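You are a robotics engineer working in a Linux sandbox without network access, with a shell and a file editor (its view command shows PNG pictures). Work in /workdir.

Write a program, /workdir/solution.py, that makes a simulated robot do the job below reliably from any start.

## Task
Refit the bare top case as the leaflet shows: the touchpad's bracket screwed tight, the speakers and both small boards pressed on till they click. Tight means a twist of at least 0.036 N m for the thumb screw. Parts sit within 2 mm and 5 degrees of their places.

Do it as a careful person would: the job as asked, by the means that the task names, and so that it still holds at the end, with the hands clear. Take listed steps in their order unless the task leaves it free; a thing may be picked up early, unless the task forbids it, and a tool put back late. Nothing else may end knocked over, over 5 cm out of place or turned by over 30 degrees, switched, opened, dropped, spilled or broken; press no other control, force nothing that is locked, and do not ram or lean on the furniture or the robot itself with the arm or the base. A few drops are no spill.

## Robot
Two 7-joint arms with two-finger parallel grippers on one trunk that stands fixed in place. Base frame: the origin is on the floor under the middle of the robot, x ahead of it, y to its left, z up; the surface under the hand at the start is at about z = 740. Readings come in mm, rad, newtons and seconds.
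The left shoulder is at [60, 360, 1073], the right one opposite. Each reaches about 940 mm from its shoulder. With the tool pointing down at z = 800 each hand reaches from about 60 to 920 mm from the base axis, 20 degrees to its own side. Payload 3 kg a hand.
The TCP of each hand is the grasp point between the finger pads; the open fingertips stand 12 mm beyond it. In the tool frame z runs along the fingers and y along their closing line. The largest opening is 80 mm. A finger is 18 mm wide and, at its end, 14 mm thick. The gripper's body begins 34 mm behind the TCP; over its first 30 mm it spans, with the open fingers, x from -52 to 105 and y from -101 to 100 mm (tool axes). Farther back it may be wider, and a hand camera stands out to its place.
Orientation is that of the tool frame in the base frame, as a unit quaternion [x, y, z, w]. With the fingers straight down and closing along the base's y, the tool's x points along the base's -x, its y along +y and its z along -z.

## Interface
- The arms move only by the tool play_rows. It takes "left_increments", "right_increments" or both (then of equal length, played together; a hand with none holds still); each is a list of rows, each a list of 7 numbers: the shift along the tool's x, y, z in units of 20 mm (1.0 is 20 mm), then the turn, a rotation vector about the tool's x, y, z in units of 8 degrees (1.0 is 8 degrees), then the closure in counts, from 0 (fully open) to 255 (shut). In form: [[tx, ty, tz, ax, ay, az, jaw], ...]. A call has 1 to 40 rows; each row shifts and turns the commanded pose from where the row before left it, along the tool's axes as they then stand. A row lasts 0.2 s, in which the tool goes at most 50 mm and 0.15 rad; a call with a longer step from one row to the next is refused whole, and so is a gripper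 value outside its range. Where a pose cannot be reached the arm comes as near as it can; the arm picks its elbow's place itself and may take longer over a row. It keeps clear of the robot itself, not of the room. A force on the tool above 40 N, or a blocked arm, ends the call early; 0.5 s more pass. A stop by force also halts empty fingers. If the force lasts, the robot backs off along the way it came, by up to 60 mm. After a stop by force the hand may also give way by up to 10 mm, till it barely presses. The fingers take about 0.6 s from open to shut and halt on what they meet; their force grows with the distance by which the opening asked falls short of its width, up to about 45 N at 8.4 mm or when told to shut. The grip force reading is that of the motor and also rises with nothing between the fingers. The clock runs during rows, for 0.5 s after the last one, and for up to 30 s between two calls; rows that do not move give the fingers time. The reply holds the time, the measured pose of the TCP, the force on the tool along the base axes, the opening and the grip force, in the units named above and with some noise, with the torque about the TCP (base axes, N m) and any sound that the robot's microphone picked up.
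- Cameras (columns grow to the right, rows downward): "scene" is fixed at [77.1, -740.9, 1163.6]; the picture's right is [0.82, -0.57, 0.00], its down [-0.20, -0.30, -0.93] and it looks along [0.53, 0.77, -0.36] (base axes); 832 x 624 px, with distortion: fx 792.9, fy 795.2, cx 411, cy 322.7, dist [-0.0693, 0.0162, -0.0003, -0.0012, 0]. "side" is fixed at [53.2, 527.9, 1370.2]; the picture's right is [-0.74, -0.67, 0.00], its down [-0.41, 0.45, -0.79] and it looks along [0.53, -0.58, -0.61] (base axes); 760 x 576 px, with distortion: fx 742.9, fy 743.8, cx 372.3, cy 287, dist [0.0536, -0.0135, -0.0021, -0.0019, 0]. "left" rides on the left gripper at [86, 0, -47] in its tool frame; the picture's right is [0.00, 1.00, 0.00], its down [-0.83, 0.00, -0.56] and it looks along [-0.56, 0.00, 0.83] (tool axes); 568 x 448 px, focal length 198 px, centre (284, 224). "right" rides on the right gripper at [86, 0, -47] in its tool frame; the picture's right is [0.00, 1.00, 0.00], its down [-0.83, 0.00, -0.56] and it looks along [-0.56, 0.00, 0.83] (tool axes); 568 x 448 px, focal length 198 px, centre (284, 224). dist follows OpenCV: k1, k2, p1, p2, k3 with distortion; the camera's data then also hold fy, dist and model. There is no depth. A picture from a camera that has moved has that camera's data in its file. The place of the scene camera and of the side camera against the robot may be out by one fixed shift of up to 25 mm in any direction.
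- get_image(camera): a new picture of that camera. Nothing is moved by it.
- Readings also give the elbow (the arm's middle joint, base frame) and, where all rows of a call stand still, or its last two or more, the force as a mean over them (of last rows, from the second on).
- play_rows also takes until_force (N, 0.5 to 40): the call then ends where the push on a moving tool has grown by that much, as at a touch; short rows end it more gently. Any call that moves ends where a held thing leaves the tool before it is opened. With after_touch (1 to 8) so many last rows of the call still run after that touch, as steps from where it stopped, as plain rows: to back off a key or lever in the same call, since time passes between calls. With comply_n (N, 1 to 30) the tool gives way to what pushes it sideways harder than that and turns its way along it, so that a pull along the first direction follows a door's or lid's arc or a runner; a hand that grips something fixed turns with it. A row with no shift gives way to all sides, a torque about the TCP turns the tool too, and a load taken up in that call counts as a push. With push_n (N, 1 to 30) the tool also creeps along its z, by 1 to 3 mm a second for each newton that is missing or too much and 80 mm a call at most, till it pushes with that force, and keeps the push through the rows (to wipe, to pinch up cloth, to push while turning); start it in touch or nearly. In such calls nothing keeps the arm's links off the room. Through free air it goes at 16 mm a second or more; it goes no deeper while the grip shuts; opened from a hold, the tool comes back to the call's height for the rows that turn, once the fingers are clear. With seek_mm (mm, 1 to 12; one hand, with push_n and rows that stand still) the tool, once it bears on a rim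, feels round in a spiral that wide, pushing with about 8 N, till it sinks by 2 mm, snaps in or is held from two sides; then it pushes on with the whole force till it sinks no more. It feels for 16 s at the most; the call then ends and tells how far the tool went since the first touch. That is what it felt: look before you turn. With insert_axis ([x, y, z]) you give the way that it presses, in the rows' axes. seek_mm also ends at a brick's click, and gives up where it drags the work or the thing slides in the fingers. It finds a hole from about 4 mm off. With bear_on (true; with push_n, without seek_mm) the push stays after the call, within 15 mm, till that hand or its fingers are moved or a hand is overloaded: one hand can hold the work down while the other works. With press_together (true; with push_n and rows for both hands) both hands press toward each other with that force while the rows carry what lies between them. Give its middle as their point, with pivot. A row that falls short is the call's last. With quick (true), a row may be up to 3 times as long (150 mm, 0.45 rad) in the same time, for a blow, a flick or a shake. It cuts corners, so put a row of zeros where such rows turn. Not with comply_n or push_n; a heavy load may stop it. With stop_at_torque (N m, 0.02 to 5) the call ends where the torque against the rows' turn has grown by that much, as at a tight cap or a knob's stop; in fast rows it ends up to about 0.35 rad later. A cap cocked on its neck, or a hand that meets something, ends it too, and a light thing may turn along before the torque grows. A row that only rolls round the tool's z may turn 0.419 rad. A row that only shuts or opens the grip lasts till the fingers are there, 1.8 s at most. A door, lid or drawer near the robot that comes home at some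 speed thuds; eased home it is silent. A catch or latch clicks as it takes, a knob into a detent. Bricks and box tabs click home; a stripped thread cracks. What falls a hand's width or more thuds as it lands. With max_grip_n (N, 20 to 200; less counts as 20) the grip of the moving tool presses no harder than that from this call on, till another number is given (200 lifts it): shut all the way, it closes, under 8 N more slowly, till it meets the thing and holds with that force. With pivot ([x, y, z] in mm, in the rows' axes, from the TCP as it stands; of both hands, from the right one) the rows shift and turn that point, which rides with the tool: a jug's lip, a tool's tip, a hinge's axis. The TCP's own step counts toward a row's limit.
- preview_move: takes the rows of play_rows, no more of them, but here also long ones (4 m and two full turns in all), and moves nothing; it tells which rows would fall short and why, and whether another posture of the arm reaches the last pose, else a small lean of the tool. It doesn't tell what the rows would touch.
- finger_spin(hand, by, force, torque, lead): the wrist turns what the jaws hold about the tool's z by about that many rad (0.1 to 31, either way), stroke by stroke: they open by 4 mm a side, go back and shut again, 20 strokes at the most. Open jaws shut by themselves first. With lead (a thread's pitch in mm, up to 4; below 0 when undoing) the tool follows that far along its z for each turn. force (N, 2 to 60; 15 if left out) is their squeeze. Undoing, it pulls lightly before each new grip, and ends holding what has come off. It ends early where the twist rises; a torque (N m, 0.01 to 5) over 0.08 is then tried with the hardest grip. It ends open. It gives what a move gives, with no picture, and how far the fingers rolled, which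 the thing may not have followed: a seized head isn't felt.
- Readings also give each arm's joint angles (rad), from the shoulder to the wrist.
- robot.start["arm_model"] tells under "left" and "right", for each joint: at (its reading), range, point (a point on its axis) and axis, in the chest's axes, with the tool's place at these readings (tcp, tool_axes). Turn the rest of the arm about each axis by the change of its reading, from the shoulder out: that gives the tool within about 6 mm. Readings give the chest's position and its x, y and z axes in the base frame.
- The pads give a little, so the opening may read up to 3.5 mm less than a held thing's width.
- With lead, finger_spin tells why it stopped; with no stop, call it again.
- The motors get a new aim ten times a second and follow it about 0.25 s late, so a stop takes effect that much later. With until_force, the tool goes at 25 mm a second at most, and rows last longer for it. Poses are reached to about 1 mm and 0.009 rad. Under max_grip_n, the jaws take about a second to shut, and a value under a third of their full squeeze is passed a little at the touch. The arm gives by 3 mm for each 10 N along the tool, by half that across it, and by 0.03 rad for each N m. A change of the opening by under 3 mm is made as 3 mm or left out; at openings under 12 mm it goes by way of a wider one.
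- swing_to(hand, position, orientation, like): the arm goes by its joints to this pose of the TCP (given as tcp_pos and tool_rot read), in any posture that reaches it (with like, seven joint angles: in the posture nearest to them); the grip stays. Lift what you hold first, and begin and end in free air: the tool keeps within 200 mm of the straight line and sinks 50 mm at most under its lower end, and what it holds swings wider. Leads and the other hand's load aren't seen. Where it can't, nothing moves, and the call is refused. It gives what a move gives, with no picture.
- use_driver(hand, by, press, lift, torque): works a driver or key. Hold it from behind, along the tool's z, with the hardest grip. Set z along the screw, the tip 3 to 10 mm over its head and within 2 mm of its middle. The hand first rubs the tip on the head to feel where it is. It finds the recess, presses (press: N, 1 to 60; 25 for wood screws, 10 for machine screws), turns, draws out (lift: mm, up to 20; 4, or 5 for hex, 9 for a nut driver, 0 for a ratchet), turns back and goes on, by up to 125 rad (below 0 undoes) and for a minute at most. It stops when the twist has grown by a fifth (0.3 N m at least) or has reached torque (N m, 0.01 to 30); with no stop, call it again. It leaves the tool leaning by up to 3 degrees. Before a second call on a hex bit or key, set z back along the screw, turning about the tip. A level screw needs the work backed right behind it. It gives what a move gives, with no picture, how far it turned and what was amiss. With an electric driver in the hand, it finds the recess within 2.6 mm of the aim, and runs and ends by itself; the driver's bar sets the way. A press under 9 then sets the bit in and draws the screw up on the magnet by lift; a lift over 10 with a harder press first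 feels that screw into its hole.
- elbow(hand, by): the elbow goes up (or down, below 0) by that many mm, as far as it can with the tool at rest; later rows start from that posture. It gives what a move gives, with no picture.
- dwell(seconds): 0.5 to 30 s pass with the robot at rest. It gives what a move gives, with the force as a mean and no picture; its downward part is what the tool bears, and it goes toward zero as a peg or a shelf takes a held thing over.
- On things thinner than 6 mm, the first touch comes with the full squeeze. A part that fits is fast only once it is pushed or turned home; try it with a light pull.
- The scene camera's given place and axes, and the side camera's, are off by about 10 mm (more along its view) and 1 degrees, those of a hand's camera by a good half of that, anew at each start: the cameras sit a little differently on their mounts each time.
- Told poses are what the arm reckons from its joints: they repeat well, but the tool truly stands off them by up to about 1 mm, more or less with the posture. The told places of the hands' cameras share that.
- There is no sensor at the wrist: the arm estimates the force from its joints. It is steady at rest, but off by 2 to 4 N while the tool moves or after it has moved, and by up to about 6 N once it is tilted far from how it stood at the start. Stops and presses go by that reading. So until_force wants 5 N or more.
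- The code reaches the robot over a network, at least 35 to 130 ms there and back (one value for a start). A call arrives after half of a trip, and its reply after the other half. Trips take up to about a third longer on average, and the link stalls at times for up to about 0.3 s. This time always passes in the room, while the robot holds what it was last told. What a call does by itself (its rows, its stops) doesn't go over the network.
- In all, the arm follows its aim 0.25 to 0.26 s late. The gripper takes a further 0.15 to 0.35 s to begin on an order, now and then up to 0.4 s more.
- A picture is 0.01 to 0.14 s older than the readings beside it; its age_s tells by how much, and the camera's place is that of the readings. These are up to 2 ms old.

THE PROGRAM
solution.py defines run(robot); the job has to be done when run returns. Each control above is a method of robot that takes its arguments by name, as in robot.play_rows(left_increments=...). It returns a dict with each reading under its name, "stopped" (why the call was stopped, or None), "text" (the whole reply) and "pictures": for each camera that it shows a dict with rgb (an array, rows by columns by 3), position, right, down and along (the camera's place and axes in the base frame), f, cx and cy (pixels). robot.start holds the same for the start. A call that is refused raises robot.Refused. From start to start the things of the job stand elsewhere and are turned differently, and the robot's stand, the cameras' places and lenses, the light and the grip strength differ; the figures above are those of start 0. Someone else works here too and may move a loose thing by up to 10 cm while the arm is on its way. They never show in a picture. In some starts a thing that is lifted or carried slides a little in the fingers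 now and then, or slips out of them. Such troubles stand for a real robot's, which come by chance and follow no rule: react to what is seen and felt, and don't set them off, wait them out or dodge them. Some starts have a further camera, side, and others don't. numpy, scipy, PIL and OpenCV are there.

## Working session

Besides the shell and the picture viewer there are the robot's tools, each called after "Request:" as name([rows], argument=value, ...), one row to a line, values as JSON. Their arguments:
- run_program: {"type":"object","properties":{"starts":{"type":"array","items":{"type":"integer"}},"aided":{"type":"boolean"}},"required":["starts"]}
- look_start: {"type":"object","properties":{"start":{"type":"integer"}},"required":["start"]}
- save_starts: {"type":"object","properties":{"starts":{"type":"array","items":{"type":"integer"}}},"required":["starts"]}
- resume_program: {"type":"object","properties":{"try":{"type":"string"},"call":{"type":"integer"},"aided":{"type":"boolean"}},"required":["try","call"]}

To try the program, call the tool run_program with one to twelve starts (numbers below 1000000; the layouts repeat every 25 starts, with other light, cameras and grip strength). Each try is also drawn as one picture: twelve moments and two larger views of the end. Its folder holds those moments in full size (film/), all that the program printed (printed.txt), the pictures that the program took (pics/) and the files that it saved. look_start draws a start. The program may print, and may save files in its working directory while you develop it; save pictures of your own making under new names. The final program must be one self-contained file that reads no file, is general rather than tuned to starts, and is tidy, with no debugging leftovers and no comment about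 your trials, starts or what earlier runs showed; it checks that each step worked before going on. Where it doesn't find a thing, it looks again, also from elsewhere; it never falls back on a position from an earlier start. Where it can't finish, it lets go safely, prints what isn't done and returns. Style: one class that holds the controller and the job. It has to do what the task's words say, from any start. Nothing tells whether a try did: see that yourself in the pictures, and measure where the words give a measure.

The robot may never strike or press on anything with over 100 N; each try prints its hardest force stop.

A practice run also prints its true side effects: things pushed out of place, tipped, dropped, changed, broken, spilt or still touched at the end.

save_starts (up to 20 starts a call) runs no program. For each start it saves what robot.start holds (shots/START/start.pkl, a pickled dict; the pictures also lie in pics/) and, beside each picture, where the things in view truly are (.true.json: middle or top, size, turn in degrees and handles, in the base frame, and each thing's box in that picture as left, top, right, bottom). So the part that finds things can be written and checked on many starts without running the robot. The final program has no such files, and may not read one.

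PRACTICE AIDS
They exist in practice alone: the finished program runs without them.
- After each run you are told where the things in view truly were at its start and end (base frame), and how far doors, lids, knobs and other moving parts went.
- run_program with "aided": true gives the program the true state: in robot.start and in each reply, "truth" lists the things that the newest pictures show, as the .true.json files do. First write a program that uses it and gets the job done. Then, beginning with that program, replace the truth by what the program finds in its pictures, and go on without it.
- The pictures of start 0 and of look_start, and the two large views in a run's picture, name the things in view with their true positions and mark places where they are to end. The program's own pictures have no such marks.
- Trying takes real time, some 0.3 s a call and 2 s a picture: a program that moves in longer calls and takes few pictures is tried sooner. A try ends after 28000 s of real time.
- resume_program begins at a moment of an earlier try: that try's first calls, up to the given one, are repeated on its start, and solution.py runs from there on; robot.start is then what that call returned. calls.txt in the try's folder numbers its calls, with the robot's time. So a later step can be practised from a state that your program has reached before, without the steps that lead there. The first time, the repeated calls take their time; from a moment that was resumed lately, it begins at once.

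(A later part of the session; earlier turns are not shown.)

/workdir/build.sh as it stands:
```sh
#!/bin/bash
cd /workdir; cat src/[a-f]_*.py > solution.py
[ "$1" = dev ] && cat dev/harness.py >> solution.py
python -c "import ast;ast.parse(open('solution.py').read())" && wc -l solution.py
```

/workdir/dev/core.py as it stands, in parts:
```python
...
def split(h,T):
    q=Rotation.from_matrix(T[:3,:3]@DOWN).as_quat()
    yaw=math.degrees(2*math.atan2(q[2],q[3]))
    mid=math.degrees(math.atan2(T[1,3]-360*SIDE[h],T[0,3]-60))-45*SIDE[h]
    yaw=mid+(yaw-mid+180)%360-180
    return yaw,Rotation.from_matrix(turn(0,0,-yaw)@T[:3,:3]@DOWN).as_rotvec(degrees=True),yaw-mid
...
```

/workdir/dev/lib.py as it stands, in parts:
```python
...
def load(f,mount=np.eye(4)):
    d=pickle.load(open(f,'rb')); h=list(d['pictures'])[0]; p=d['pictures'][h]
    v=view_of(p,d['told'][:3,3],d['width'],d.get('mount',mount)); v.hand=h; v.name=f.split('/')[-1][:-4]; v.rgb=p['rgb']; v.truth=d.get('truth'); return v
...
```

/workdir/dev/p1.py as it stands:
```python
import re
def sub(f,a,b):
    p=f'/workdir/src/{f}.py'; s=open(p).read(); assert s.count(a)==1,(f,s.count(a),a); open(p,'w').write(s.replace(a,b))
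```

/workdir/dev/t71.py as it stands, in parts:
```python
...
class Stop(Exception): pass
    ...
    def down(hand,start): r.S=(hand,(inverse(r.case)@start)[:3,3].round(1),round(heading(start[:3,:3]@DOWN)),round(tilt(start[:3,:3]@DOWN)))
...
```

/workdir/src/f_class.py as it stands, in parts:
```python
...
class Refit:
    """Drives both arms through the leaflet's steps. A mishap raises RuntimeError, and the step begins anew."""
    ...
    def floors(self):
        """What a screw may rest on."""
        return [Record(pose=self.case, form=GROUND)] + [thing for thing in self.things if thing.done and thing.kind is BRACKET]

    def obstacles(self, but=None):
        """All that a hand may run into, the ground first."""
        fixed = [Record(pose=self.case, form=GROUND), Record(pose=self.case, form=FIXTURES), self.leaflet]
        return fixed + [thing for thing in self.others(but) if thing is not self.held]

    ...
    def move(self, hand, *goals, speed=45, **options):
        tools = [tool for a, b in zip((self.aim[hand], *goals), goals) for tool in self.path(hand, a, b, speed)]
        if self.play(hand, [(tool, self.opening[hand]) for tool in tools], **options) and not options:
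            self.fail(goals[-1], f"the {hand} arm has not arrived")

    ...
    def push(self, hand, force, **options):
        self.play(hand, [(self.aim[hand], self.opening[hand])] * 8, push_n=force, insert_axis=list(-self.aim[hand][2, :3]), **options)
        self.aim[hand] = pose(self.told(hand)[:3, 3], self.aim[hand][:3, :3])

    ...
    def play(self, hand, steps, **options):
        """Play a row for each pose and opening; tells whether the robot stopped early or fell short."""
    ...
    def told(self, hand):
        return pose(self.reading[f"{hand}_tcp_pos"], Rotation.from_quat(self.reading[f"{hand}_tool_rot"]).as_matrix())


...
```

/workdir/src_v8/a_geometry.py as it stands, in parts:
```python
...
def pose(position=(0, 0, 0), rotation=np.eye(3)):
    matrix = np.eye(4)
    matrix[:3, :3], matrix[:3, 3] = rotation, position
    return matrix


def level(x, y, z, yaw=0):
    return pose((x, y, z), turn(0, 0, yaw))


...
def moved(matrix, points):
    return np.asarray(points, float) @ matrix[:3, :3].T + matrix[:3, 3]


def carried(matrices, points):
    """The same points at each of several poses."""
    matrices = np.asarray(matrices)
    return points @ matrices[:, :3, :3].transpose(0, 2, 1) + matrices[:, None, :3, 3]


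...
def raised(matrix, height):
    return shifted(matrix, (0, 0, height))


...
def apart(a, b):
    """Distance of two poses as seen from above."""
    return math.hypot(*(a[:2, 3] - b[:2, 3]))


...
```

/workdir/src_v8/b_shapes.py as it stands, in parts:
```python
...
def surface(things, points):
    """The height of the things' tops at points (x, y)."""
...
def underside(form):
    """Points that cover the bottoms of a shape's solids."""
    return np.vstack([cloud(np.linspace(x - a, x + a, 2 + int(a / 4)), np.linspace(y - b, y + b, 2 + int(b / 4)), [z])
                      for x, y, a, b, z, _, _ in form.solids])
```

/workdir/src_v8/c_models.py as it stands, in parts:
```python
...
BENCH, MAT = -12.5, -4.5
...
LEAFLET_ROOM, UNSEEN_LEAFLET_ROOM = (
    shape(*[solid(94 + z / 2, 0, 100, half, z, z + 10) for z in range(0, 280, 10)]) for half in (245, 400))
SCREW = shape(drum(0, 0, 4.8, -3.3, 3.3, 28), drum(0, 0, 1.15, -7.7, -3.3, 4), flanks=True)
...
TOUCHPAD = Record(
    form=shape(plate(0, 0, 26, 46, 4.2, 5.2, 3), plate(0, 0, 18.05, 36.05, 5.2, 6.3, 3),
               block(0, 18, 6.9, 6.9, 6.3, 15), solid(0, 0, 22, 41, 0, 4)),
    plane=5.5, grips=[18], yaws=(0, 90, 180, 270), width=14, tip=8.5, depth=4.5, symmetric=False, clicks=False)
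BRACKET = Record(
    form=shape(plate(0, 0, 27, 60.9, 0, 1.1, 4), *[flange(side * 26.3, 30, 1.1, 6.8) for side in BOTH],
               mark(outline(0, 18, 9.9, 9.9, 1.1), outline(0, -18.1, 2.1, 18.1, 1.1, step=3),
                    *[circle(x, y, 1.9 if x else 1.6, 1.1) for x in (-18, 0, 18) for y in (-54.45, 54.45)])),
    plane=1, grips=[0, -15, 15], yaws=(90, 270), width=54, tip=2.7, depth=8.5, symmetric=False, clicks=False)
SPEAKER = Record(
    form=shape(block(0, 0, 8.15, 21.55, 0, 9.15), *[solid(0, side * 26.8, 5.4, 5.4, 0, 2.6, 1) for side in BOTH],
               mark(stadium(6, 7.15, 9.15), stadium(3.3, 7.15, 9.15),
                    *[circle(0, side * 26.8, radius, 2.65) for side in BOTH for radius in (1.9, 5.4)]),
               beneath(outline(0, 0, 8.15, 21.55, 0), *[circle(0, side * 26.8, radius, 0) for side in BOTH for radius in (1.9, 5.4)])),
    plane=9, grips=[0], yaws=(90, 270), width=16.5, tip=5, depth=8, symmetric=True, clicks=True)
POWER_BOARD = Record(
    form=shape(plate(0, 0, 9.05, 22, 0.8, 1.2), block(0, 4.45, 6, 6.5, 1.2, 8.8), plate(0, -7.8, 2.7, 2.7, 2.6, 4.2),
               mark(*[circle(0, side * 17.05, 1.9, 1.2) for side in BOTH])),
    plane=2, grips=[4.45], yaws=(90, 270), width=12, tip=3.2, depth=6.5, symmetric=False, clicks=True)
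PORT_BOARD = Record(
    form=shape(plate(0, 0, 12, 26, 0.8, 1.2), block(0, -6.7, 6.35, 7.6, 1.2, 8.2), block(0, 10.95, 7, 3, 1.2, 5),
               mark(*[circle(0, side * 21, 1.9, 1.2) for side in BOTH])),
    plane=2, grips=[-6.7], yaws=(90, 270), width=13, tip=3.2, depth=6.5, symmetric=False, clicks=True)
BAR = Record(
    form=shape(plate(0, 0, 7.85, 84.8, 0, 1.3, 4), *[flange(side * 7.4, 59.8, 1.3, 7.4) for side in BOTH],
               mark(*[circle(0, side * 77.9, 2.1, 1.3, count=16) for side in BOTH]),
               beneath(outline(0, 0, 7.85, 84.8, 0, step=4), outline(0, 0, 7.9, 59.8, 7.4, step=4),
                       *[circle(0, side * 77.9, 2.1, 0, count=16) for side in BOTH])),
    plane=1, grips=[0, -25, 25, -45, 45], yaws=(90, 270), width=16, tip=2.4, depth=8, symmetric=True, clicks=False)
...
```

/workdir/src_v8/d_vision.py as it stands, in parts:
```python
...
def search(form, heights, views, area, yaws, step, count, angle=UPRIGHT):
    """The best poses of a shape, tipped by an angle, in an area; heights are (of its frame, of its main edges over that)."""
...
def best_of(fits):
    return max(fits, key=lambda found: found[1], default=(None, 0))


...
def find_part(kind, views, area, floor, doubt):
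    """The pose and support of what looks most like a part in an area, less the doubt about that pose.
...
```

```bash
cd /workdir/dev; cat > p76.py <<'EOF'
from p1 import sub
sub('f_class','''            found, support = best_of([(found, support), find_part(thing.kind, thing.views, area, self.case[2, 3], doubt)])
        faint = thing.kind is BAR and support > 0 and apart(found, thing.pose) < 5
        return found if support > (0.46 if faint else 0.55) else None
''','''            fits = [(found, support), find_part(thing.kind, thing.views, area, self.case[2, 3], doubt)]
            found, support = best_of((place, merit + 0.09 * (thing.kind is BAR and apart(place, thing.pose) < 5))
                                     for place, merit in fits if merit > 0)
        return found if support > 0.55 else None
''')
sub('f_class','''        It may be a picture on the leaflet, or a known part, as those that click look alike. A part does not
        sink into the ground, and it falls over only where parts are carried.
''','''        It may be a picture on the leaflet, or a known part, as those that click look alike. A part neither
        sinks into the ground nor floats, and it falls over only where parts are carried.
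''')
sub('f_class','''        depth = np.percentile(surface(self.floors()[:1], points[:, :2]) - points[:, 2], 85)
        return np.clip((depth - 2) / 25, 0, 0.3)
''','''        ground, fixtures = self.obstacles()[:2]
        sunk = np.percentile(surface([ground], points[:, :2]) - points[:, 2], 85)
        afloat = np.min(points[:, 2] - surface([ground, fixtures, *others], points[:, :2]))
        return np.clip(max(sunk - 2, afloat - 5) / 25, 0, 0.3)
''')
sub('f_class','''        """Measure how the held thing sits in the fingers, where it may have slid."""
''','''        """Measure how the held thing sits in the fingers, where it may have slid. A part does not slide upward."""
''')
sub('f_class','''reaches=(8, 6, 4, 3, 2, 1.5, 1.5))
        found, support = slid if slid[1] > support + 0.1 else (found, support)
''','''reaches=(8, 6, 4, 3, 2, 1.5, 1.5))
        if slid[1] > support + 0.1 and (thing.form is SCREW or slid[0][2, 3] < guess[2, 3] + 1):
            found, support = slid
''')
sub('f_class','''    def push(self, hand, force, **options):
        self.play(hand, [(self.aim[hand], self.opening[hand])] * 8, push_n=force, insert_axis=list(-self.aim[hand][2, :3]), **options)
        self.aim[hand] = pose(self.told(hand)[:3, 3], self.aim[hand][:3, :3])
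''','''    def push(self, hand, force, **options):
        """Push straight down. Unless the robot has stopped, its aim then lies deeper by what the arm has given."""
        self.play(hand, [(self.aim[hand], self.opening[hand])] * 8, push_n=force, insert_axis=list(-self.aim[hand][2, :3]), **options)
        give = 0 if self.reading["stopped"] else 0.45 * force
        self.aim[hand] = pose(self.told(hand)[:3, 3] - (0, 0, give), self.aim[hand][:3, :3])
''')
sub('f_class','''            self.move(hand, raised(self.aim[hand], 4), speed=2)
''','''            self.move(hand, raised(self.aim[hand], 4 + (self.told(hand) - self.aim[hand])[2, 3]), speed=2)
''')
EOF
python p76.py; cd ..; ./build.sh dev; cat dev/t70.py; cat dev/lib.py | head -20; grep -h -A3 "push_n=10 *$" runs/02[01348]*/log.txt | grep -E "push_n=10 *$" | wc -l
```

```text
1724 solution.py
from rep import *
for run in sys.argv[1:]:
    R=Run(run); J=job(R); c=J.case
    j=[k for k,l in enumerate(R.lines) if 'find_part bar [22' in l][0]; lg=re.search(r'-> \[<(\S+) (\S+) .*> ([\d.]+)\]',R.lines[j])
    if float(lg[3])>0.72: continue
    vs=before(R,j,22); t0=time.time(); al=[]
    def d(p):
        x=J.doubt(BAR,[],p); return x
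    fp=fit_part
    def logged(*a):
        r=fp(*a); al.append((r[1]-d(r[0]),r[0])); return r
    find_part.__globals__['fit_part']=logged
    f,s=find_part(BAR,vs,np.repeat(c[:2,3],2)+WORKPLACE,c[2,3],d); find_part.__globals__['fit_part']=fp
    fl=max([a for a in al if apart(a[1],c@level(-105,-275,0))>30],key=lambda a:a[0],default=(0,None))
    print(run,lg[3],rel(J,f),'%.2f'%s,'false %.2f'%fl[0],rel(J,fl[1]),round(time.time()-t0),flush=True)
import pickle,glob,json,sys,time,os
for f in ('a_geometry','b_shapes','c_models','d_vision','e_grips','f_class'): exec(open(f'/workdir/src/{f}.py').read())
np.set_printoptions(suppress=True,linewidth=200,precision=2)
def load(f,mount=np.eye(4)):
    d=pickle.load(open(f,'rb')); h=list(d['pictures'])[0]; p=d['pictures'][h]
    v=view_of(p,d['told'][:3,3],d['width'],d.get('mount',mount)); v.hand=h; v.name=f.split('/')[-1][:-4]; v.rgb=p['rgb']; v.truth=d.get('truth'); return v
def things(s):
    L={}
    for f in sorted(glob.glob(f'/workdir/shots/{s%25}/pics/*.true.json')):
        for x in json.load(open(f))['things']: L[x['name'],tuple(x['centre'])]=x
    return list(L.values())
def casec(s):
    b=[x for x in things(s) if x['name']=='steel bracket'][0]['centre']; return level(b[0]+45,b[1]-250,752.)
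def overlay(v,form,T,s=4,m=12,blockers=(),txt=''):
    P,u,n=visible(v,form,inverse(v.camera)@T,blockers)
    if len(u)<3: return np.zeros((0,0,3),np.uint8)
    a=np.clip(u.min(0)-m,0,[567,447]).astype(int); b=np.clip(u.max(0)+m,0,[567,447]).astype(int)
    if s<0: s=max(1,min(8,int(-s/max(b-a))))
    im=cv2.resize(v.rgb[a[1]:b[1],a[0]:b[0],::-1],None,fx=s,fy=s,interpolation=cv2.INTER_CUBIC)
    for q in u-a: cv2.circle(im,(int(round((q[0]+.5)*s-.5)),int(round((q[1]+.5)*s-.5))),1,(0,255,255),-1)
27
```

```bash
cd /workdir/dev; cat > t82.py <<'EOF'
from lib import *
import re
from collections import defaultdict
K=dict(touchpad=TOUCHPAD,bracket=BRACKET,speaker=SPEAKER,power=POWER_BOARD,port=PORT_BOARD,bar=BAR)
st=pickle.load(open('/workdir/shots/0/start.pkl','rb')); J=Refit(Record(start=st)); J.case=level(600,0,752.5); J.leaflet=Record(pose=J.case@level(250,0,BENCH),form=LEAFLET_ROOM)
S=defaultdict(list)
for d in sorted(glob.glob('/workdir/runs/02[01348]_*')):
    for l in open(d+'/log.txt').read().split('\n')[:130]:
        if m:=re.search(r'find_part (\w+) \[22.*-> \[<(\S+) (\S+) (\S+) y(\S+) t(\S+)> ([\d.]+)',l):
            if float(m[7])>0.5:
                T=J.case@level(*map(float,m.group(2,3,4,5))); k=K[m[1]]
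                P=moved(T,underside(k.form)); a=np.min(P[:,2]-surface(J.obstacles()[:2],P[:,:2])); S[m[1]].append(a)
                if a>4: print(d[-12:],l[-60:],a)
for k in S: print(k,len(S[k]),np.percentile(S[k],[0,10,50,90,100]))
EOF
python t82.py
```

```text
020_start204 35] 751.09 [5] -> [<214.2 156.2 -8.2 y-7.7 t22.2> 0.74] (8s) 4.2999999999999545
024_start297  ] 752.04 [5] -> [<167.2 -75.3 -4.9 y-2.4 t15.1> 0.57] (15s) 7.600000000000023
bracket 60 [-2.2  -1.2  -0.1   1.01  2.9 ]
touchpad 59 [-45.7  -41.04  -2.9    0.38   2.9 ]
speaker 120 [-1.6  -0.62  0.3   1.21  3.5 ]
port 60 [0.4 1.  1.3 1.7 2. ]
bar 60 [-2.9  -1.91 -0.75  0.    7.6 ]
power 60 [0.5  0.79 1.2  1.6  1.7 ]
```

Request:
run_program(starts=[301,303,306,309,311,312,314,315,317,318,322,324])

```text
start 301: the program ran to its end; ended at 1178 s after 599 calls; force stops 0; side effects: none; picture: runs/029_start301/film.png
truly, at the start (base frame, mm): touchpad middle [719.0, -48.0, 761.0], turned 51.0 degrees; steel bracket middle [630.0, 220.0, 760.0], turned -93.0 degrees; keyboard support bar middle [570.0, -305.0, 760.0], turned -88.0 degrees; thumb screw middle [610.0, 3.0, 753.0], turned 179.0 degrees; thumb screw middle [611.0, -62.0, 754.0], turned 34.0 degrees; thumb screw middle [656.0, -189.0, 754.0], turned -43.0 degrees; thumb screw middle [756.0, -396.0, 754.0], turned 71.0 degrees; speaker middle [540.0, 170.0, 761.0], turned -82.0 degrees; speaker middle [540.0, 270.0, 761.0], turned -96.0 degrees; power button board middle [665.0, -245.0, 761.0], turned -90.0 degrees; port board middle [665.0, -335.0, 760.0], turned -90.0 degrees; data lead middle [677.0, -600.0, 743.0]; bare top case middle [675.0, -30.0, 754.0], turned -90.0 degrees; blue job board middle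 [640.0, -30.0, 766.0], turned -90.0 degrees; test drive middle [765.0, 460.0, 794.0], turned -90.0 degrees; data plug middle [811.0, -571.0, 745.0], turned -90.0 degrees
truly, at the end (base frame, mm): touchpad middle [625.0, -30.0, 756.0], turned -90.0 degrees; steel bracket middle [625.0, -31.0, 759.0], turned -90.0 degrees; keyboard support bar middle [721.0, -30.0, 757.0], turned -90.0 degrees; thumb screw middle [607.0, 24.0, 758.0], turned -116.0 degrees; thumb screw middle [643.0, 24.0, 758.0], turned 70.0 degrees; thumb screw middle [643.0, -85.0, 758.0], turned -171.0 degrees; thumb screw middle [607.0, -85.0, 758.0], turned -14.0 degrees; speaker middle [606.0, 75.0, 757.0], turned -90.0 degrees; speaker middle [606.0, -135.0, 757.0], turned -90.0 degrees; power button board middle [644.0, 75.0, 758.0], turned -90.0 degrees; port board middle [644.0, -135.0, 758.0], turned -90.0 degrees; data lead middle [677.0, -600.0, 743.0]
The top case is refitted.
t 1177.6 cpu 94

start 303: the program ran to its end; ended at 999 s after 488 calls; force stops 0; side effects: none; picture: runs/029_start303/film.png
truly, at the start (base frame, mm): touchpad middle [700.0, 194.0, 760.0], turned 36.0 degrees; steel bracket middle [580.0, 270.0, 760.0], turned -93.0 degrees; keyboard support bar middle [520.0, -255.0, 760.0], turned -88.0 degrees; thumb screw middle [746.0, -308.0, 754.0], turned -145.0 degrees; thumb screw middle [714.0, -331.0, 754.0], turned -128.0 degrees; thumb screw middle [457.0, -92.0, 754.0], turned 86.0 degrees; thumb screw middle [653.0, -326.0, 754.0], turned -4.0 degrees; speaker middle [490.0, 220.0, 761.0], turned -82.0 degrees; speaker middle [490.0, 320.0, 761.0], turned -96.0 degrees; power button board middle [615.0, -195.0, 761.0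], turned -90.0 degrees; port board middle [615.0, -285.0, 760.0], turned -90.0 degrees; bare top case middle [625.0, 20.0, 754.0], turned -90.0 degrees; blue job board middle [590.0, 20.0, 766.0], turned -90.0 degrees; top case leaflet middle [932.0, 115.0, 873.0], turned -91.0 degrees; data lead middle [627.0, -550.0, 743.0]; test drive middle [715.0, 510.0, 794.0], turned -90.0 degrees
truly, at the end (base frame, mm): touchpad middle [575.0, 19.0, 756.0], turned -90.0 degrees; steel bracket middle [575.0, 19.0, 759.0], turned -90.0 degrees; keyboard support bar middle [671.0, 20.0, 757.0], turned -90.0 degrees; thumb screw middle [593.0, -35.0, 758.0], turned 142.0 degrees; thumb screw middle [557.0, -35.0, 758.0], turned 158.0 degrees; thumb screw middle [593.0, 74.0, 758.0], turned 138.0 degrees; thumb screw middle [557.0, 74.0, 758.0], turned -83.0 degrees; speaker middle [556.0, -85.0, 757.0], turned -90.0 degrees; speaker middle [556.0, 125.0, 757.0], turned -90.0 degrees; power button board middle [594.0, 125.0, 758.0], turned -90.0 degrees; port board middle [594.0, -85.0, 758.0], turned -90.0 degrees; data lead middle [627.0, -550.0, 743.0]; power lead middle [627.0, -675.0, 743.0]; test drive middle [715.0, 510.0, 794.0], turned -90.0 degrees; graphics card middle [733.0, 565.0, 775.0], turned 0.0 degrees
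The top case is refitted.
t 998.9 cpu 94

start 306: the program ran to its end; ended at 984 s after 478 calls; force stops 0; side effects: none; picture: runs/029_start306/film.png
truly, at the start (base frame, mm): touchpad middle [747.0, 311.0, 762.0], turned -168.0 degrees; steel bracket middle [630.0, 320.0, 760.0], turned -93.0 degrees; keyboard support bar middle [570.0, -205.0, 760.0], turned -88.0 degrees; thumb screw middle [605.0, -38.0, 758.0], turned 68.0 degrees; thumb screw middle [450.0, -89.0, 746.0], turned -114.0 degrees; thumb screw middle [778.0, -297.0, 754.0], turned -37.0 degrees; thumb screw middle [702.0, -218.0, 754.0], turned -81.0 degrees; speaker middle [540.0, 270.0, 761.0], turned -82.0 degrees; speaker middle [540.0, 370.0, 761.0], turned -96.0 degrees; power button board middle [665.0, -145.0, 760.0], turned -90.0 degrees; port board middle [665.0, -235.0, 760.0], turned -90.0 degrees; data lead middle [677.0, -500.0, 743.0]; blue job board middle [640.0, 70.0, 766.0], turned -90.0 degrees; bare top case middle [675.0, 70.0, 754.0], turned -90.0 degrees; data plug middle [810.0, -471.0, 745.0], turned -90.0 degrees; data plug middle [810.0, -529.0, 745.0], turned -90.0 degrees
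truly, at the end (base frame, mm): touchpad middle [624.0, 70.0, 756.0], turned -90.0 degrees; steel bracket middle [624.0, 70.0, 759.0], turned -90.0 degrees; keyboard support bar middle [720.0, 70.0, 757.0], turned -90.0 degrees; thumb screw middle [642.0, 125.0, 758.0], turned 109.0 degrees; thumb screw middle [606.0, 125.0, 758.0], turned 36.0 degrees; thumb screw middle [606.0, 16.0, 758.0], turned -117.0 degrees; thumb screw middle [642.0, 16.0, 758.0], turned -136.0 degrees; speaker middle [605.0, -35.0, 757.0], turned -90.0 degrees; speaker middle [605.0, 175.0, 757.0], turned -90.0 degrees; power button board middle [643.0, 175.0, 758.0], turned -90.0 degrees; port board middle [643.0, -35.0, 758.0], turned -90.0 degrees; data lead middle [677.0, -500.0, 743.0]; power lead middle [676.0, -625.0, 743.0]
The top case is refitted.
t 984.1 cpu 101

start 309: the program ran to its end; ended at 1092 s after 539 calls; force stops 0; side effects: none; picture: runs/029_start309/film.png
truly, at the start (base frame, mm): touchpad middle [729.0, 229.0, 761.0], turned -143.0 degrees; steel bracket middle [630.0, 320.0, 760.0], turned -93.0 degrees; keyboard support bar middle [570.0, -205.0, 760.0], turned -88.0 degrees; thumb screw middle [636.0, -1.0, 758.0], turned -10.0 degrees; thumb screw middle [538.0, -278.0, 754.0], turned -97.0 degrees; thumb screw middle [795.0, -249.0, 754.0], turned -44.0 degrees; thumb screw middle [819.0, -214.0, 746.0], turned -109.0 degrees; speaker middle [540.0, 270.0, 761.0], turned -82.0 degrees; speaker middle [540.0, 370.0, 761.0], turned -96.0 degrees; power button board middle [665.0, -145.0, 760.0], turned -90.0 degrees; port board middle [665.0, -235.0, 760.0], turned -90.0 degrees; blue job board middle [640.0, 70.0,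 766.0], turned -90.0 degrees; bare top case middle [675.0, 70.0, 754.0], turned -90.0 degrees; data lead middle [677.0, -500.0, 743.0]
truly, at the end (base frame, mm): touchpad middle [625.0, 69.0, 756.0], turned -90.0 degrees; steel bracket middle [625.0, 70.0, 759.0], turned -90.0 degrees; keyboard support bar middle [721.0, 69.0, 757.0], turned -90.0 degrees; thumb screw middle [643.0, 124.0, 758.0], turned -87.0 degrees; thumb screw middle [607.0, 15.0, 758.0], turned -167.0 degrees; thumb screw middle [643.0, 15.0, 758.0], turned -122.0 degrees; thumb screw middle [607.0, 124.0, 758.0], turned 129.0 degrees; speaker middle [606.0, -36.0, 757.0], turned -90.0 degrees; speaker middle [606.0, 174.0, 757.0], turned -90.0 degrees; power button board middle [644.0, 174.0, 758.0], turned -90.0 degrees; port board middle [644.0, -36.0, 758.0], turned -90.0 degrees; data lead middle [677.0, -500.0, 743.0]; power lead middle [676.0, -625.0, 743.0]
The top case is refitted.
t 1091.9 cpu 97

start 311: the program ran to its end; ended at 1105 s after 535 calls; force stops 0; side effects: none; picture: runs/029_start311/film.png
truly, at the start (base frame, mm): touchpad middle [799.0, -62.0, 757.0], turned 100.0 degrees; steel bracket middle [630.0, 170.0, 760.0], turned -93.0 degrees; keyboard support bar middle [570.0, -355.0, 760.0], turned -88.0 degrees; thumb screw middle [780.0, -328.0, 754.0], turned -144.0 degrees; thumb screw middle [627.0, -265.0, 754.0], turned -13.0 degrees; thumb screw middle [678.0, -194.0, 759.0], turned -110.0 degrees; thumb screw middle [646.0, -479.0, 746.0], turned -20.0 degrees; speaker middle [540.0, 120.0, 761.0], turned -82.0 degrees; speaker middle [540.0, 220.0, 761.0], turned -96.0 degrees; power button board middle [665.0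, -295.0, 761.0], turned -90.0 degrees; port board middle [665.0, -385.0, 760.0], turned -90.0 degrees; blue job board middle [640.0, -80.0, 766.0], turned -90.0 degrees; bare top case middle [675.0, -80.0, 754.0], turned -90.0 degrees; data lead middle [677.0, -650.0, 743.0]; test drive middle [765.0, 410.0, 794.0], turned -90.0 degrees; data plug middle [811.0, -621.0, 745.0], turned -90.0 degrees
truly, at the end (base frame, mm): touchpad middle [625.0, -80.0, 756.0], turned -90.0 degrees; steel bracket middle [624.0, -80.0, 759.0], turned -90.0 degrees; keyboard support bar middle [721.0, -79.0, 757.0], turned -90.0 degrees; thumb screw middle [643.0, -134.0, 758.0], turned -168.0 degrees; thumb screw middle [607.0, -25.0, 758.0], turned -105.0 degrees; thumb screw middle [643.0, -25.0, 758.0], turned -170.0 degrees; thumb screw middle [607.0, -134.0, 758.0], turned 130.0 degrees; speaker middle [606.0, -185.0, 757.0], turned -90.0 degrees; speaker middle [606.0, 25.0, 757.0], turned -90.0 degrees; power button board middle [644.0, 25.0, 758.0], turned -90.0 degrees; port board middle [644.0, -185.0, 758.0], turned -90.0 degrees; data lead middle [677.0, -650.0, 743.0]
The top case is refitted.
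t 1105.0 cpu 75

start 312: the program ran to its end; ended at 1070 s after 554 calls; force stops 0; side effects: none; picture: runs/029_start312/film.png
truly, at the start (base frame, mm): touchpad middle [788.0, 155.0, 756.0], turned 107.0 degrees; steel bracket middle [630.0, 220.0, 760.0], turned -93.0 degrees; keyboard support bar middle [570.0, -305.0, 760.0], turned -88.0 degrees; thumb screw middle [593.0, -143.0, 758.0], turned -4.0 degrees; thumb screw middle [786.0, -211.0, 754.0], turned 151.0 degrees; thumb screw middle [682.0, -23.0, 759.0], turned -168.0 degrees; thumb screw middle [626.0, -395.0, 754.0], turned 177.0 degrees; speaker middle [540.0, 170.0, 761.0], turned -82.0 degrees; speaker middle [540.0, 270.0, 761.0], turned -96.0 degrees; power button board middle [665.0, -245.0, 760.0], turned -90.0 degrees; port board middle [665.0, -335.0, 760.0], turned -90.0 degrees; bare top case middle [675.0, -30.0, 754.0], turned -90.0 degrees; blue job board middle [640.0, -30.0, 766.0], turned -90.0 degrees; test drive middle [765.0, 460.0, 794.0], turned -90.0 degrees; data lead middle [677.0, -600.0, 743.0]
truly, at the end (base frame, mm): touchpad middle [625.0, -31.0, 756.0], turned -90.0 degrees; steel bracket middle [624.0, -31.0, 759.0], turned -90.0 degrees; keyboard support bar middle [721.0, -30.0, 757.0], turned -90.0 degrees; thumb screw middle [607.0, 24.0, 758.0], turned 53.0 degrees; thumb screw middle [643.0, -85.0, 758.0], turned 96.0 degrees; thumb screw middle [643.0, 24.0, 758.0], turned -126.0 degrees; thumb screw middle [607.0, -85.0, 758.0], turned 130.0 degrees; speaker middle [606.0, -135.0, 757.0], turned -90.0 degrees; speaker middle [606.0, 75.0, 757.0], turned -90.0 degrees; power button board middle [644.0, 75.0, 758.0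], turned -90.0 degrees; port board middle [644.0, -135.0, 758.0], turned -90.0 degrees; data lead middle [677.0, -600.0, 743.0]
thumb screw 4: it has slipped out of the fingers
support bar: it has slipped out of the fingers
The top case is refitted.
t 1070.2 cpu 67

start 314: the program ran to its end; ended at 1268 s after 640 calls; force stops 0; side effects: none; picture: runs/029_start314/film.png
truly, at the start (base frame, mm): touchpad middle [746.0, 400.0, 759.0], turned -31.0 degrees; steel bracket middle [630.0, 370.0, 760.0], turned -93.0 degrees; keyboard support bar middle [570.0, -155.0, 760.0], turned -88.0 degrees; thumb screw middle [664.0, -1.0, 758.0], turned -83.0 degrees; thumb screw middle [617.0, -220.0, 754.0], turned 9.0 degrees; thumb screw middle [668.0, 51.0, 759.0], turned -63.0 degrees; thumb screw middle [824.0, -100.0, 746.0], turned 53.0 degrees; speaker middle [540.0, 320.0, 761.0], turned -82.0 degrees; speaker middle [540.0, 420.0, 761.0], turned -96.0 degrees; power button board middle [665.0, -95.0, 760.0], turned -90.0 degrees; port board middle [665.0, -185.0, 760.0], turned -90.0 degrees; blue job board middle [640.0, 120.0, 766.0], turned -90.0 degrees; bare top case middle [675.0, 120.0, 754.0], turned -90.0 degrees
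truly, at the end (base frame, mm): touchpad middle [624.0, 120.0, 756.0], turned -90.0 degrees; steel bracket middle [625.0, 120.0, 759.0], turned -90.0 degrees; keyboard support bar middle [721.0, 120.0, 757.0], turned -90.0 degrees; thumb screw middle [642.0, 175.0, 758.0], turned 16.0 degrees; thumb screw middle [606.0, 66.0, 758.0], turned 127.0 degrees; thumb screw middle [606.0, 175.0, 758.0], turned -81.0 degrees; thumb screw middle [642.0, 66.0, 758.0], turned -68.0 degrees; speaker middle [605.0, 15.0, 757.0], turned -90.0 degrees; speaker middle [605.0, 225.0, 757.0], turned -90.0 degrees; power button board middle [643.0, 225.0, 758.0], turned -90.0 degrees; port board middle [643.0, 15.0, 758.0], turned -90.0 degrees; data lead middle [677.0, -450.0, 743.0]; power lead middle [676.0, -575.0, 743.0]
touchpad: it has slipped out of the fingers
thumb screw 4: it is not where it was seen
The top case is refitted.
t 1268.1 cpu 157

start 315: the program ran to its end; ended at 1152 s after 580 calls; force stops 0; side effects: none; picture: runs/029_start315/film.png
truly, at the start (base frame, mm): touchpad middle [767.0, 241.0, 763.0], turned -86.0 degrees; steel bracket middle [680.0, 370.0, 760.0], turned -93.0 degrees; keyboard support bar middle [620.0, -155.0, 760.0], turned -88.0 degrees; thumb screw middle [624.0, -261.0, 754.0], turned 140.0 degrees; thumb screw middle [623.0, 119.0, 753.0], turned -84.0 degrees; thumb screw middle [650.0, -221.0, 754.0], turned 12.0 degrees; thumb screw middle [553.0, -52.0, 754.0], turned 5.0 degrees; speaker middle [590.0, 320.0, 761.0], turned -82.0 degrees; speaker middle [590.0, 420.0, 761.0], turned -96.0 degrees; power button board middle [715.0, -94.0, 761.0], turned -90.0 degrees; port board middle [715.0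, -185.0, 760.0], turned -90.0 degrees; blue job board middle [690.0, 120.0, 766.0], turned -90.0 degrees; bare top case middle [725.0, 120.0, 754.0], turned -90.0 degrees; data lead middle [727.0, -450.0, 743.0]
truly, at the end (base frame, mm): touchpad middle [674.0, 120.0, 756.0], turned -90.0 degrees; steel bracket middle [675.0, 119.0, 759.0], turned -90.0 degrees; keyboard support bar middle [770.0, 120.0, 757.0], turned -90.0 degrees; thumb screw middle [657.0, 66.0, 758.0], turned 42.0 degrees; thumb screw middle [693.0, 175.0, 758.0], turned 19.0 degrees; thumb screw middle [693.0, 66.0, 758.0], turned 2.0 degrees; thumb screw middle [657.0, 175.0, 758.0], turned 66.0 degrees; speaker middle [656.0, 15.0, 757.0], turned -90.0 degrees; speaker middle [656.0, 225.0, 757.0], turned -90.0 degrees; power button board middle [694.0, 225.0, 758.0], turned -90.0 degrees; port board middle [694.0, 15.0, 758.0], turned -90.0 degrees
support bar: it does not go down onto its seat
The top case is refitted.
t 1152.2 cpu 107

start 317: the program ran to its end; ended at 1118 s after 561 calls; force stops 0; side effects: none; picture: runs/029_start317/film.png
truly, at the start (base frame, mm): touchpad middle [744.0, 142.0, 759.0], turned -4.0 degrees; steel bracket middle [580.0, 370.0, 760.0], turned -93.0 degrees; keyboard support bar middle [520.0, -155.0, 760.0], turned -88.0 degrees; thumb screw middle [657.0, -277.0, 746.0], turned 75.0 degrees; thumb screw middle [744.0, -264.0, 754.0], turned 63.0 degrees; thumb screw middle [565.0, 7.0, 758.0], turned 98.0 degrees; thumb screw middle [474.0, -183.0, 754.0], turned 20.0 degrees; speaker middle [490.0, 320.0, 761.0], turned -82.0 degrees; speaker middle [490.0, 420.0, 761.0], turned -96.0 degrees; power button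 board middle [615.0, -95.0, 760.0], turned -90.0 degrees; port board middle [615.0, -185.0, 760.0], turned -90.0 degrees; data lead middle [627.0, -450.0, 743.0]; data plug middle [761.0, -421.0, 745.0], turned -90.0 degrees; blue job board middle [590.0, 120.0, 766.0], turned -90.0 degrees; bare top case middle [625.0, 120.0, 754.0], turned -90.0 degrees; data plug middle [761.0, -479.0, 745.0], turned -90.0 degrees
truly, at the end (base frame, mm): touchpad middle [575.0, 120.0, 756.0], turned -90.0 degrees; steel bracket middle [575.0, 120.0, 759.0], turned -90.0 degrees; keyboard support bar middle [671.0, 121.0, 757.0], turned -90.0 degrees; thumb screw middle [593.0, 66.0, 758.0], turned -47.0 degrees; thumb screw middle [557.0, 66.0, 758.0], turned -29.0 degrees; thumb screw middle [593.0, 175.0, 758.0], turned 160.0 degrees; thumb screw middle [557.0, 175.0, 758.0], turned 98.0 degrees; speaker middle [556.0, 15.0, 757.0], turned -90.0 degrees; speaker middle [556.0, 225.0, 757.0], turned -90.0 degrees; power button board middle [594.0, 225.0, 758.0], turned -90.0 degrees; port board middle [594.0, 15.0, 758.0], turned -90.0 degrees; data lead middle [627.0, -450.0, 743.0]; power lead middle [626.0, -575.0, 743.0]; test drive middle [715.0, 610.0, 794.0], turned -90.0 degrees
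bracket: it has slipped out of the fingers
support bar: it does not sit in its place
The top case is refitted.
t 1117.8 cpu 106

start 318: the program ran to its end; ended at 1391 s after 690 calls; force stops 0; side effects: none; picture: runs/029_start318/film.png
truly, at the start (base frame, mm): touchpad middle [688.0, 306.0, 755.0], turned -1.0 degrees; steel bracket middle [580.0, 270.0, 760.0], turned -93.0 degrees; keyboard support bar middle [520.0, -255.0, 760.0], turned -88.0 degrees; thumb screw middle [493.0, -8.0, 754.0], turned -151.0 degrees; thumb screw middle [580.0, -368.0, 754.0], turned 99.0 degrees; thumb screw middle [767.0, -243.0, 744.0], turned 92.0 degrees; thumb screw middle [549.0, -95.0, 757.0], turned 59.0 degrees; speaker middle [490.0, 220.0, 761.0], turned -82.0 degrees; speaker middle [490.0, 320.0, 761.0], turned -96.0 degrees; power button board middle [615.0, -195.0, 761.0], turned -90.0 degrees; port board middle [615.0, -285.0, 760.0], turned -90.0 degrees; bare top case middle [625.0, 20.0, 754.0], turned -90.0 degrees; top case leaflet middle [930.0, 105.0, 873.0], turned -100.0 degrees; blue job board middle [590.0, 20.0, 766.0], turned -90.0 degrees; test drive middle [715.0, 510.0, 794.0], turned -90.0 degrees
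truly, at the end (base frame, mm): touchpad middle [574.0, 21.0, 756.0], turned -90.0 degrees; steel bracket middle [574.0, 21.0, 759.0], turned -90.0 degrees; keyboard support bar middle [670.0, 20.0, 757.0], turned -90.0 degrees; thumb screw middle [592.0, 75.0, 758.0], turned -83.0 degrees; thumb screw middle [556.0, -34.0, 758.0], turned 7.0 degrees; thumb screw middle [592.0, -34.0, 758.0], turned 131.0 degrees; thumb screw middle [556.0, 75.0, 758.0], turned -138.0 degrees; speaker middle [555.0, -85.0, 757.0], turned -90.0 degrees; speaker middle [555.0, 125.0, 757.0], turned -90.0 degrees; power button board middle [593.0, 125.0, 758.0], turned -91.0 degrees; port board middle [593.0, -85.0, 758.0], turned -90.0 degrees; data lead middle [627.0, -550.0, 743.0]; power lead middle [627.0, -675.0, 743.0]; test drive middle [715.0, 510.0, 794.0], turned -90.0 degrees; graphics card middle [733.0, 565.0, 775.0], turned 0.0 degrees
thumb screw 3: it has slipped out of the fingers
The top case is refitted.
t 1390.9 cpu 125

start 322: the program ran to its end; ended at 1118 s after 560 calls; force stops 0; side effects: none; picture: runs/029_start322/film.png
truly, at the start (base frame, mm): touchpad middle [826.0, 38.0, 762.0], turned -140.0 degrees; steel bracket middle [680.0, 270.0, 760.0], turned -93.0 degrees; keyboard support bar middle [620.0, -255.0, 760.0], turned -88.0 degrees; thumb screw middle [581.0, -128.0, 754.0], turned 66.0 degrees; thumb screw middle [579.0, -15.0, 754.0], turned 19.0 degrees; thumb screw middle [548.0, -323.0, 754.0], turned -73.0 degrees; thumb screw middle [692.0, -147.0, 754.0], turned 44.0 degrees; speaker middle [590.0, 220.0, 761.0], turned -82.0 degrees; speaker middle [590.0, 320.0, 761.0], turned -96.0 degrees; power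 button board middle [715.0, -195.0, 761.0], turned -90.0 degrees; port board middle [715.0, -285.0, 760.0], turned -90.0 degrees; blue job board middle [690.0, 20.0, 766.0], turned -90.0 degrees; bare top case middle [725.0, 20.0, 754.0], turned -90.0 degrees
truly, at the end (base frame, mm): touchpad middle [675.0, 20.0, 756.0], turned -90.0 degrees; steel bracket middle [675.0, 20.0, 759.0], turned -90.0 degrees; keyboard support bar middle [772.0, 21.0, 757.0], turned -90.0 degrees; thumb screw middle [657.0, 75.0, 758.0], turned 128.0 degrees; thumb screw middle [693.0, 75.0, 758.0], turned 62.0 degrees; thumb screw middle [657.0, -34.0, 758.0], turned -148.0 degrees; thumb screw middle [693.0, -34.0, 758.0], turned 76.0 degrees; speaker middle [656.0, -85.0, 757.0], turned -90.0 degrees; speaker middle [656.0, 125.0, 757.0], turned -90.0 degrees; power button board middle [694.0, 125.0, 758.0], turned -90.0 degrees; port board middle [694.0, -85.0, 758.0], turned -90.0 degrees
bracket: it has slipped out of the fingers
The top case is refitted.
t 1118.0 cpu 110

start 324: the program ran to its end; ended at 3068 s after 1472 calls; force stops 0; side effects: none; picture: runs/029_start324/film.png
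truly, at the start (base frame, mm): touchpad middle [650.0, -91.0, 762.0], turned 123.0 degrees; steel bracket middle [530.0, 170.0, 760.0], turned -93.0 degrees; keyboard support bar middle [470.0, -355.0, 760.0], turned -88.0 degrees; thumb screw middle [537.0, -111.0, 754.0], turned 114.0 degrees; thumb screw middle [537.0, -243.0, 754.0], turned -125.0 degrees; thumb screw middle [485.0, -130.0, 758.0], turned 111.0 degrees; thumb screw middle [404.0, -362.0, 754.0], turned 111.0 degrees; speaker middle [440.0, 120.0, 761.0], turned -82.0 degrees; speaker middle [440.0, 220.0, 761.0], turned -96.0 degrees; power button board middle [565.0, -295.0, 760.0], turned -90.0 degrees; port board middle [565.0, -385.0, 760.0], turned -90.0 degrees; bare top case middle [575.0, -80.0, 754.0], turned -90.0 degrees; blue job board middle [540.0, -80.0, 766.0], turned -90.0 degrees; data lead middle [577.0, -650.0, 743.0]; data plug middle [711.0, -621.0, 745.0], turned -90.0 degrees; top case leaflet middle [884.0, -138.0, 873.0], turned -90.0 degrees
truly, at the end (base frame, mm): touchpad middle [524.0, -80.0, 756.0], turned -90.0 degrees; steel bracket middle [525.0, -80.0, 759.0], turned -90.0 degrees; keyboard support bar middle [470.0, -355.0, 760.0], turned -88.0 degrees; thumb screw middle [542.0, -25.0, 758.0], turned 45.0 degrees; thumb screw middle [506.0, -25.0, 758.0], turned 108.0 degrees; thumb screw middle [484.0, -129.0, 758.0], turned 111.0 degrees; thumb screw middle [542.0, -134.0, 758.0], turned 43.0 degrees; speaker middle [440.0, 120.0, 761.0], turned -82.0 degrees; speaker middle [440.0, 220.0, 761.0], turned -96.0 degrees; power button board middle [565.0, -295.0, 761.0], turned -90.0 degrees; port board middle [565.0, -385.0, 760.0], turned -90.0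 degrees; data lead middle [577.0, -650.0, 743.0]; test drive middle [665.0, 410.0, 794.0], turned -90.0 degrees; blue job board middle [540.0, -80.0, 766.0], turned -90.0 degrees; graphics card middle [683.0, 465.0, 775.0], turned 0.0 degrees; memory module middle [685.0, 517.0, 760.0], turned -90.0 degrees
bracket: it has slipped out of the fingers
thumb screw 4: it is not in sight
thumb screw 4: it is not in sight
thumb screw 4: it is not in sight
thumb screw 4: it is not in sight
thumb screw 4: it is not in sight
thumb screw 4: it is not in sight
thumb screw 4: it is not in sight
thumb screw 4: it is not in sight
thumb screw 4: it is not in sight
thumb screw 4: the right arm has not arrived
thumb screw 4: the right arm has not arrived
thumb screw 4: the right arm has not arrived
thumb screw 4: the right arm has not arrived
thumb screw 4: the right arm has not arrived
clearing the hands: the right arm has not arrived
clearing the hands: the right arm has not arrived
clearing the hands: the right arm has not arrived
clearing the hands: the right arm has not arrived
clearing the hands: the right arm has not arrived
clearing the hands: the right arm has not arrived
clearing the hands: the right arm has not arrived
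clearing the hands: the right arm has not arrived
clearing the hands: the right arm has not arrived
clearing the hands: the right arm has not arrived
clearing the hands: the right arm has not arrived
clearing the hands: the right arm has not arrived
clearing the hands: the right arm has not arrived
clearing the hands: the right arm has not arrived
Not done: thumb screw 4, left speaker, right speaker, power button board, port board, support bar
t 3067.6 cpu 728
```

```bash
cd /workdir; cp -r src src_v9; grep -n -E "persist|survey|screw_spots|fit_screw|!!|recognise ->" runs/029_start324/log.txt | cut -c1-200 | head -70
```

```text
1:   0.0 persist finding the case f
11:   0.0  survey 
80:  60.0   screw_spots [22] [ 324.01  794.01 -511.57  352.43] 10 -> [10] (10s)
89:  98.9     fit_screw [. . .] [ 403.51 -363.07  753.1 ] [.] -> [<-171.3 -281.2 3.3 y-0.1 t0.1> 1.02] 
90:  98.9    recognise -> <-171.3 -281.2 3.3 y-0.1 t0.1> 
99: 108.4     fit_screw [. . .] [ 537.01 -243.07  753.1 ] [.] -> [<-38.1 -162.4 3.4 y-0.1 t0.1> 1.04] 
100: 108.4    recognise -> <-38.1 -162.4 3.4 y-0.1 t0.1> 
109: 118.0     fit_screw [. . .] [ 535.51 -111.07  753.1 ] [.] -> [<-38.1 -30.8 3.1 y-0.1 t0.1> 1.01] 
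110: 118.0    recognise -> <-38.1 -30.8 3.1 y-0.1 t0.1> 
119: 127.8     fit_screw [. . .] [ 646.51 -226.57  753.1 ] [.] -> [<78.1 -146.4 -0.6 y85.2 t89.9> 0.43] 
120: 127.8     screw_spots [. . .] [4] 3 screw<72.3 -147.1 1.5 y-0.1 t0.1> -> [[ 549.51 -122.57  758.1 ] [ 572.01 -134.57  758.1 ] [ 566.01 -356.57  753.1 ]] 
121: 127.8     fit_screw [. . .] [ 549.51 -122.57  758.1 ] [.] -> [<-30.6 -37.4 6.7 y-48.0 t46.0> 0.86] 
122: 127.8     fit_screw [. . .] [ 572.01 -134.57  758.1 ] [.] -> [<-4.0 -59.2 4.7 y84.4 t89.9> 0.31] 
123: 127.8     fit_screw [. . .] [ 566.01 -356.57  753.1 ] [.] -> [<-8.3 -278.3 0.6 y-84.0 t46.0> 0.37] 
124: 127.8    recognise -> <-30.6 -37.4 6.7 y-48.0 t46.0> 
132: 139.2     fit_screw [. . .] [ 543.49 -117.06  758.36] [.] -> [<-37.5 -31.3 3.5 y-0.1 t0.1> 0.63] 
133: 139.2   examine !! RuntimeError('it is not where it was seen')
142: 148.4     fit_screw [. . .] [612.01 -90.07 758.1 ] [.] -> [<38.0 -11.9 5.8 y-108.0 t46.1> 0.32] 
143: 148.4     screw_spots [. . .] [4] 3 screw<38.0 -10.6 6.5 y-0.1 t0.1> -> [[660.51  36.43 758.1 ] [611.01 -85.07 758.1 ] [543.51 -43.07 753.1 ]] 
144: 148.4     fit_screw [. . .] [660.51  36.43 758.1 ] [.] -> [<87.1 119.0 6.0 y-0.1 t45.9> 0.56] 
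145: 148.4     fit_screw [. . .] [611.01 -85.07 758.1 ] [.] -> [<37.7 -11.3 5.0 y119.9 t46.0> 0.33] 
146: 148.4     fit_screw [. . .] [543.51 -43.07 753.1 ] [.] -> [<-32.1 36.1 0.8 y96.0 t46.0> 0.36] 
147: 148.4   examine !! RuntimeError('it is not where it was seen')
156: 161.9     fit_screw [. . .] [ 367.51 -459.07  745.1 ] [.] -> [<-200.7 -383.9 -2.2 y55.0 t179.9> 0.29] 
157: 161.9     screw_spots [. . .] [4] 3 screw<-207.1 -379.2 -7.1 y-0.1 t0.1> -> [[ 455.01 -403.07  753.1 ] [ 462.51 -422.57  753.1 ] [ 237.51 -488.57  745.1 ]] 
158: 161.9     fit_screw [. . .] [ 455.01 -403.07  753.1 ] [.] -> [<-115.0 -320.8 -0.5 y-96.2 t90.1> 0.55] 
159: 161.9     fit_screw [. . .] [ 462.51 -422.57  753.1 ] [.] -> [<-115.1 -337.9 1.4 y179.7 t46.1> 0.43] 
160: 161.9     fit_screw [. . .] [ 237.51 -488.57  745.1 ] [.] -> [<-343.3 -402.6 -7.6 y-47.8 t46.0> 0.44] 
161: 161.9   examine !! RuntimeError('it is not where it was seen')
170: 175.5     fit_screw [. . .] [ 637.51 -129.07  758.1 ] [.] -> [<67.3 -43.4 7.0 y59.8 t45.9> 0.29] 
171: 175.5     screw_spots [. . .] [4] 3 screw<63.4 -49.6 6.6 y-0.1 t0.1> -> [[573.51 -85.07 758.1 ] [ 572.01 -113.57  758.1 ] [543.51 -44.57 753.1 ]] 
172: 175.5     fit_screw [. . .] [573.51 -85.07 758.1 ] [.] -> [<-0.7 -7.0 5.7 y179.8 t46.1> 0.55] 
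173: 175.5     fit_screw [. . .] [ 572.01 -113.57  758.1 ] [.] -> [<-1.1 -30.0 5.3 y-179.9 t46.1> 0.50] 
174: 175.5     fit_screw [. . .] [543.51 -44.57 753.1 ] [.] -> [<-31.5 31.7 0.8 y-179.7 t46.1> 0.40] 
175: 175.5   examine !! RuntimeError('it is not where it was seen')
184: 187.1     fit_screw [. . .] [613.51 -55.57 758.1 ] [.] -> [<45.4 18.9 5.8 y-143.6 t46.1> 0.28] 
185: 187.1     screw_spots [. . .] [4] 3 screw<39.5 23.9 6.6 y-0.1 t0.1> -> [[542.01 -43.07 753.1 ] [507.51  48.43 757.6 ] [612.51 -55.07 758.1 ]] 
186: 187.1     fit_screw [. . .] [542.01 -43.07 753.1 ] [.] -> [<-32.9 36.2 0.7 y94.9 t46.0> 0.48] 
187: 187.1     fit_screw [. . .] [507.51  48.43 757.6 ] [.] -> [<-62.1 122.0 8.4 y-0.1 t0.1> 0.46] 
188: 187.1     fit_screw [. . .] [612.51 -55.07 758.1 ] [.] -> [<44.8 18.6 5.9 y-143.6 t46.1> 0.30] 
189: 187.1   examine !! RuntimeError('it is not where it was seen')
198: 198.2     fit_screw [. . .] [541.51 -42.07 753.1 ] [.] -> [<-31.6 36.2 1.2 y-0.0 t89.9> 0.29] 
199: 198.2     screw_spots [. . .] [4] 3 screw<-32.4 37.6 1.5 y-0.1 t0.1> -> [[ 642.51 -140.57  758.1 ] [ 621.51 -104.57  758.1 ] [ 569.01 -140.57  758.1 ]] 
200: 198.2     fit_screw [. . .] [ 642.51 -140.57  758.1 ] [.] -> [<69.3 -57.5 6.5 y35.7 t45.9> 0.67] 
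201: 198.2     fit_screw [. . .] [ 621.51 -104.57  758.1 ] [.] -> [<53.4 -19.0 6.6 y24.7 t45.9> 0.62] 
202: 198.2     fit_screw [. . .] [ 569.01 -140.57  758.1 ] [.] -> [<-5.1 -61.8 5.6 y179.2 t90.1> 0.56] 
203: 198.2    recognise -> <69.3 -57.5 6.5 y35.7 t45.9> 
211: 208.8     fit_screw [. . .] [ 643.43 -136.96  758.07] [.] -> [<71.9 -63.4 6.6 y-144.3 t46.1> 0.36] 
212: 208.8     screw_spots [. . .] [4] 3 screw<69.3 -57.5 6.5 y35.7 t45.9> -> [[573.43 -91.46 758.1 ] [567.43 -65.96 758.1 ] [567.43 -55.46 758.1 ]] 
213: 208.8     fit_screw [. . .] [573.43 -91.46 758.1 ] [.] -> [<2.5 -12.1 5.5 y-86.5 t90.0> 0.50] 
214: 208.8     fit_screw [. . .] [567.43 -65.96 758.1 ] [.] -> [<-7.4 7.7 5.9 y-107.9 t46.1> 0.60] 
215: 208.8     fit_screw [. . .] [567.43 -55.46 758.1 ] [.] -> [<-7.6 21.1 6.6 y-108.0 t46.1> 0.56] 
216: 208.8   examine !! RuntimeError('it is not where it was seen')
225: 220.5     fit_screw [. . .] [ 367.51 -375.07  745.1 ] [.] -> [<-204.0 -298.3 0.3 y-179.8 t90.1> 0.26] 
226: 220.5     screw_spots [. . .] [4] 3 screw<-207.0 -295.2 -7.0 y-0.1 t0.1> -> [[ 366.51 -254.57  745.1 ] [ 365.01 -272.57  745.1 ] [ 486.51 -358.07  753.1 ]] (2s)
227: 220.5     fit_screw [. . .] [ 366.51 -254.57  745.1 ] [.] -> [<-209.2 -172.9 -7.6 y86.1 t90.0> 0.53] 
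228: 220.5     fit_screw [. . .] [ 365.01 -272.57  745.1 ] [.] -> [<-211.0 -196.7 -0.9 y-95.3 t90.0> 0.43] 
229: 220.5     fit_screw [. . .] [ 486.51 -358.07  753.1 ] [.] -> [<-87.3 -272.7 0.5 y-60.7 t90.0> 0.40] 
230: 220.5   examine !! RuntimeError('it is not where it was seen')
231: 220.5 persist -> True 
232: 220.5 persist touchpad f
243: 234.0      fit_screw [. . .] [ 535.97 -110.4   754.78] [.] -> [<-38.0 -30.8 2.9 y-0.1 t0.1> 1.05] 
244: 234.0     recognise -> <-38.0 -30.8 2.9 y-0.1 t0.1> 
279: 266.1    recognise -> <75.1 -10.8 2.6 y-146.9 t3.1> 
333: 296.8    recognise -> <-50.1 0.4 -3.6 y-0.3 t0.1> 
339: 296.8 persist -> True 
340: 296.8 persist bracket f
351: 303.6    recognise -> <-44.8 249.8 3.9 y-3.1 t0.1> 
374: 318.6    line_up !! RuntimeError('it has slipped out of the fingers')
375: 318.6   lower_onto !! RuntimeError('it has slipped out of the fingers')
```

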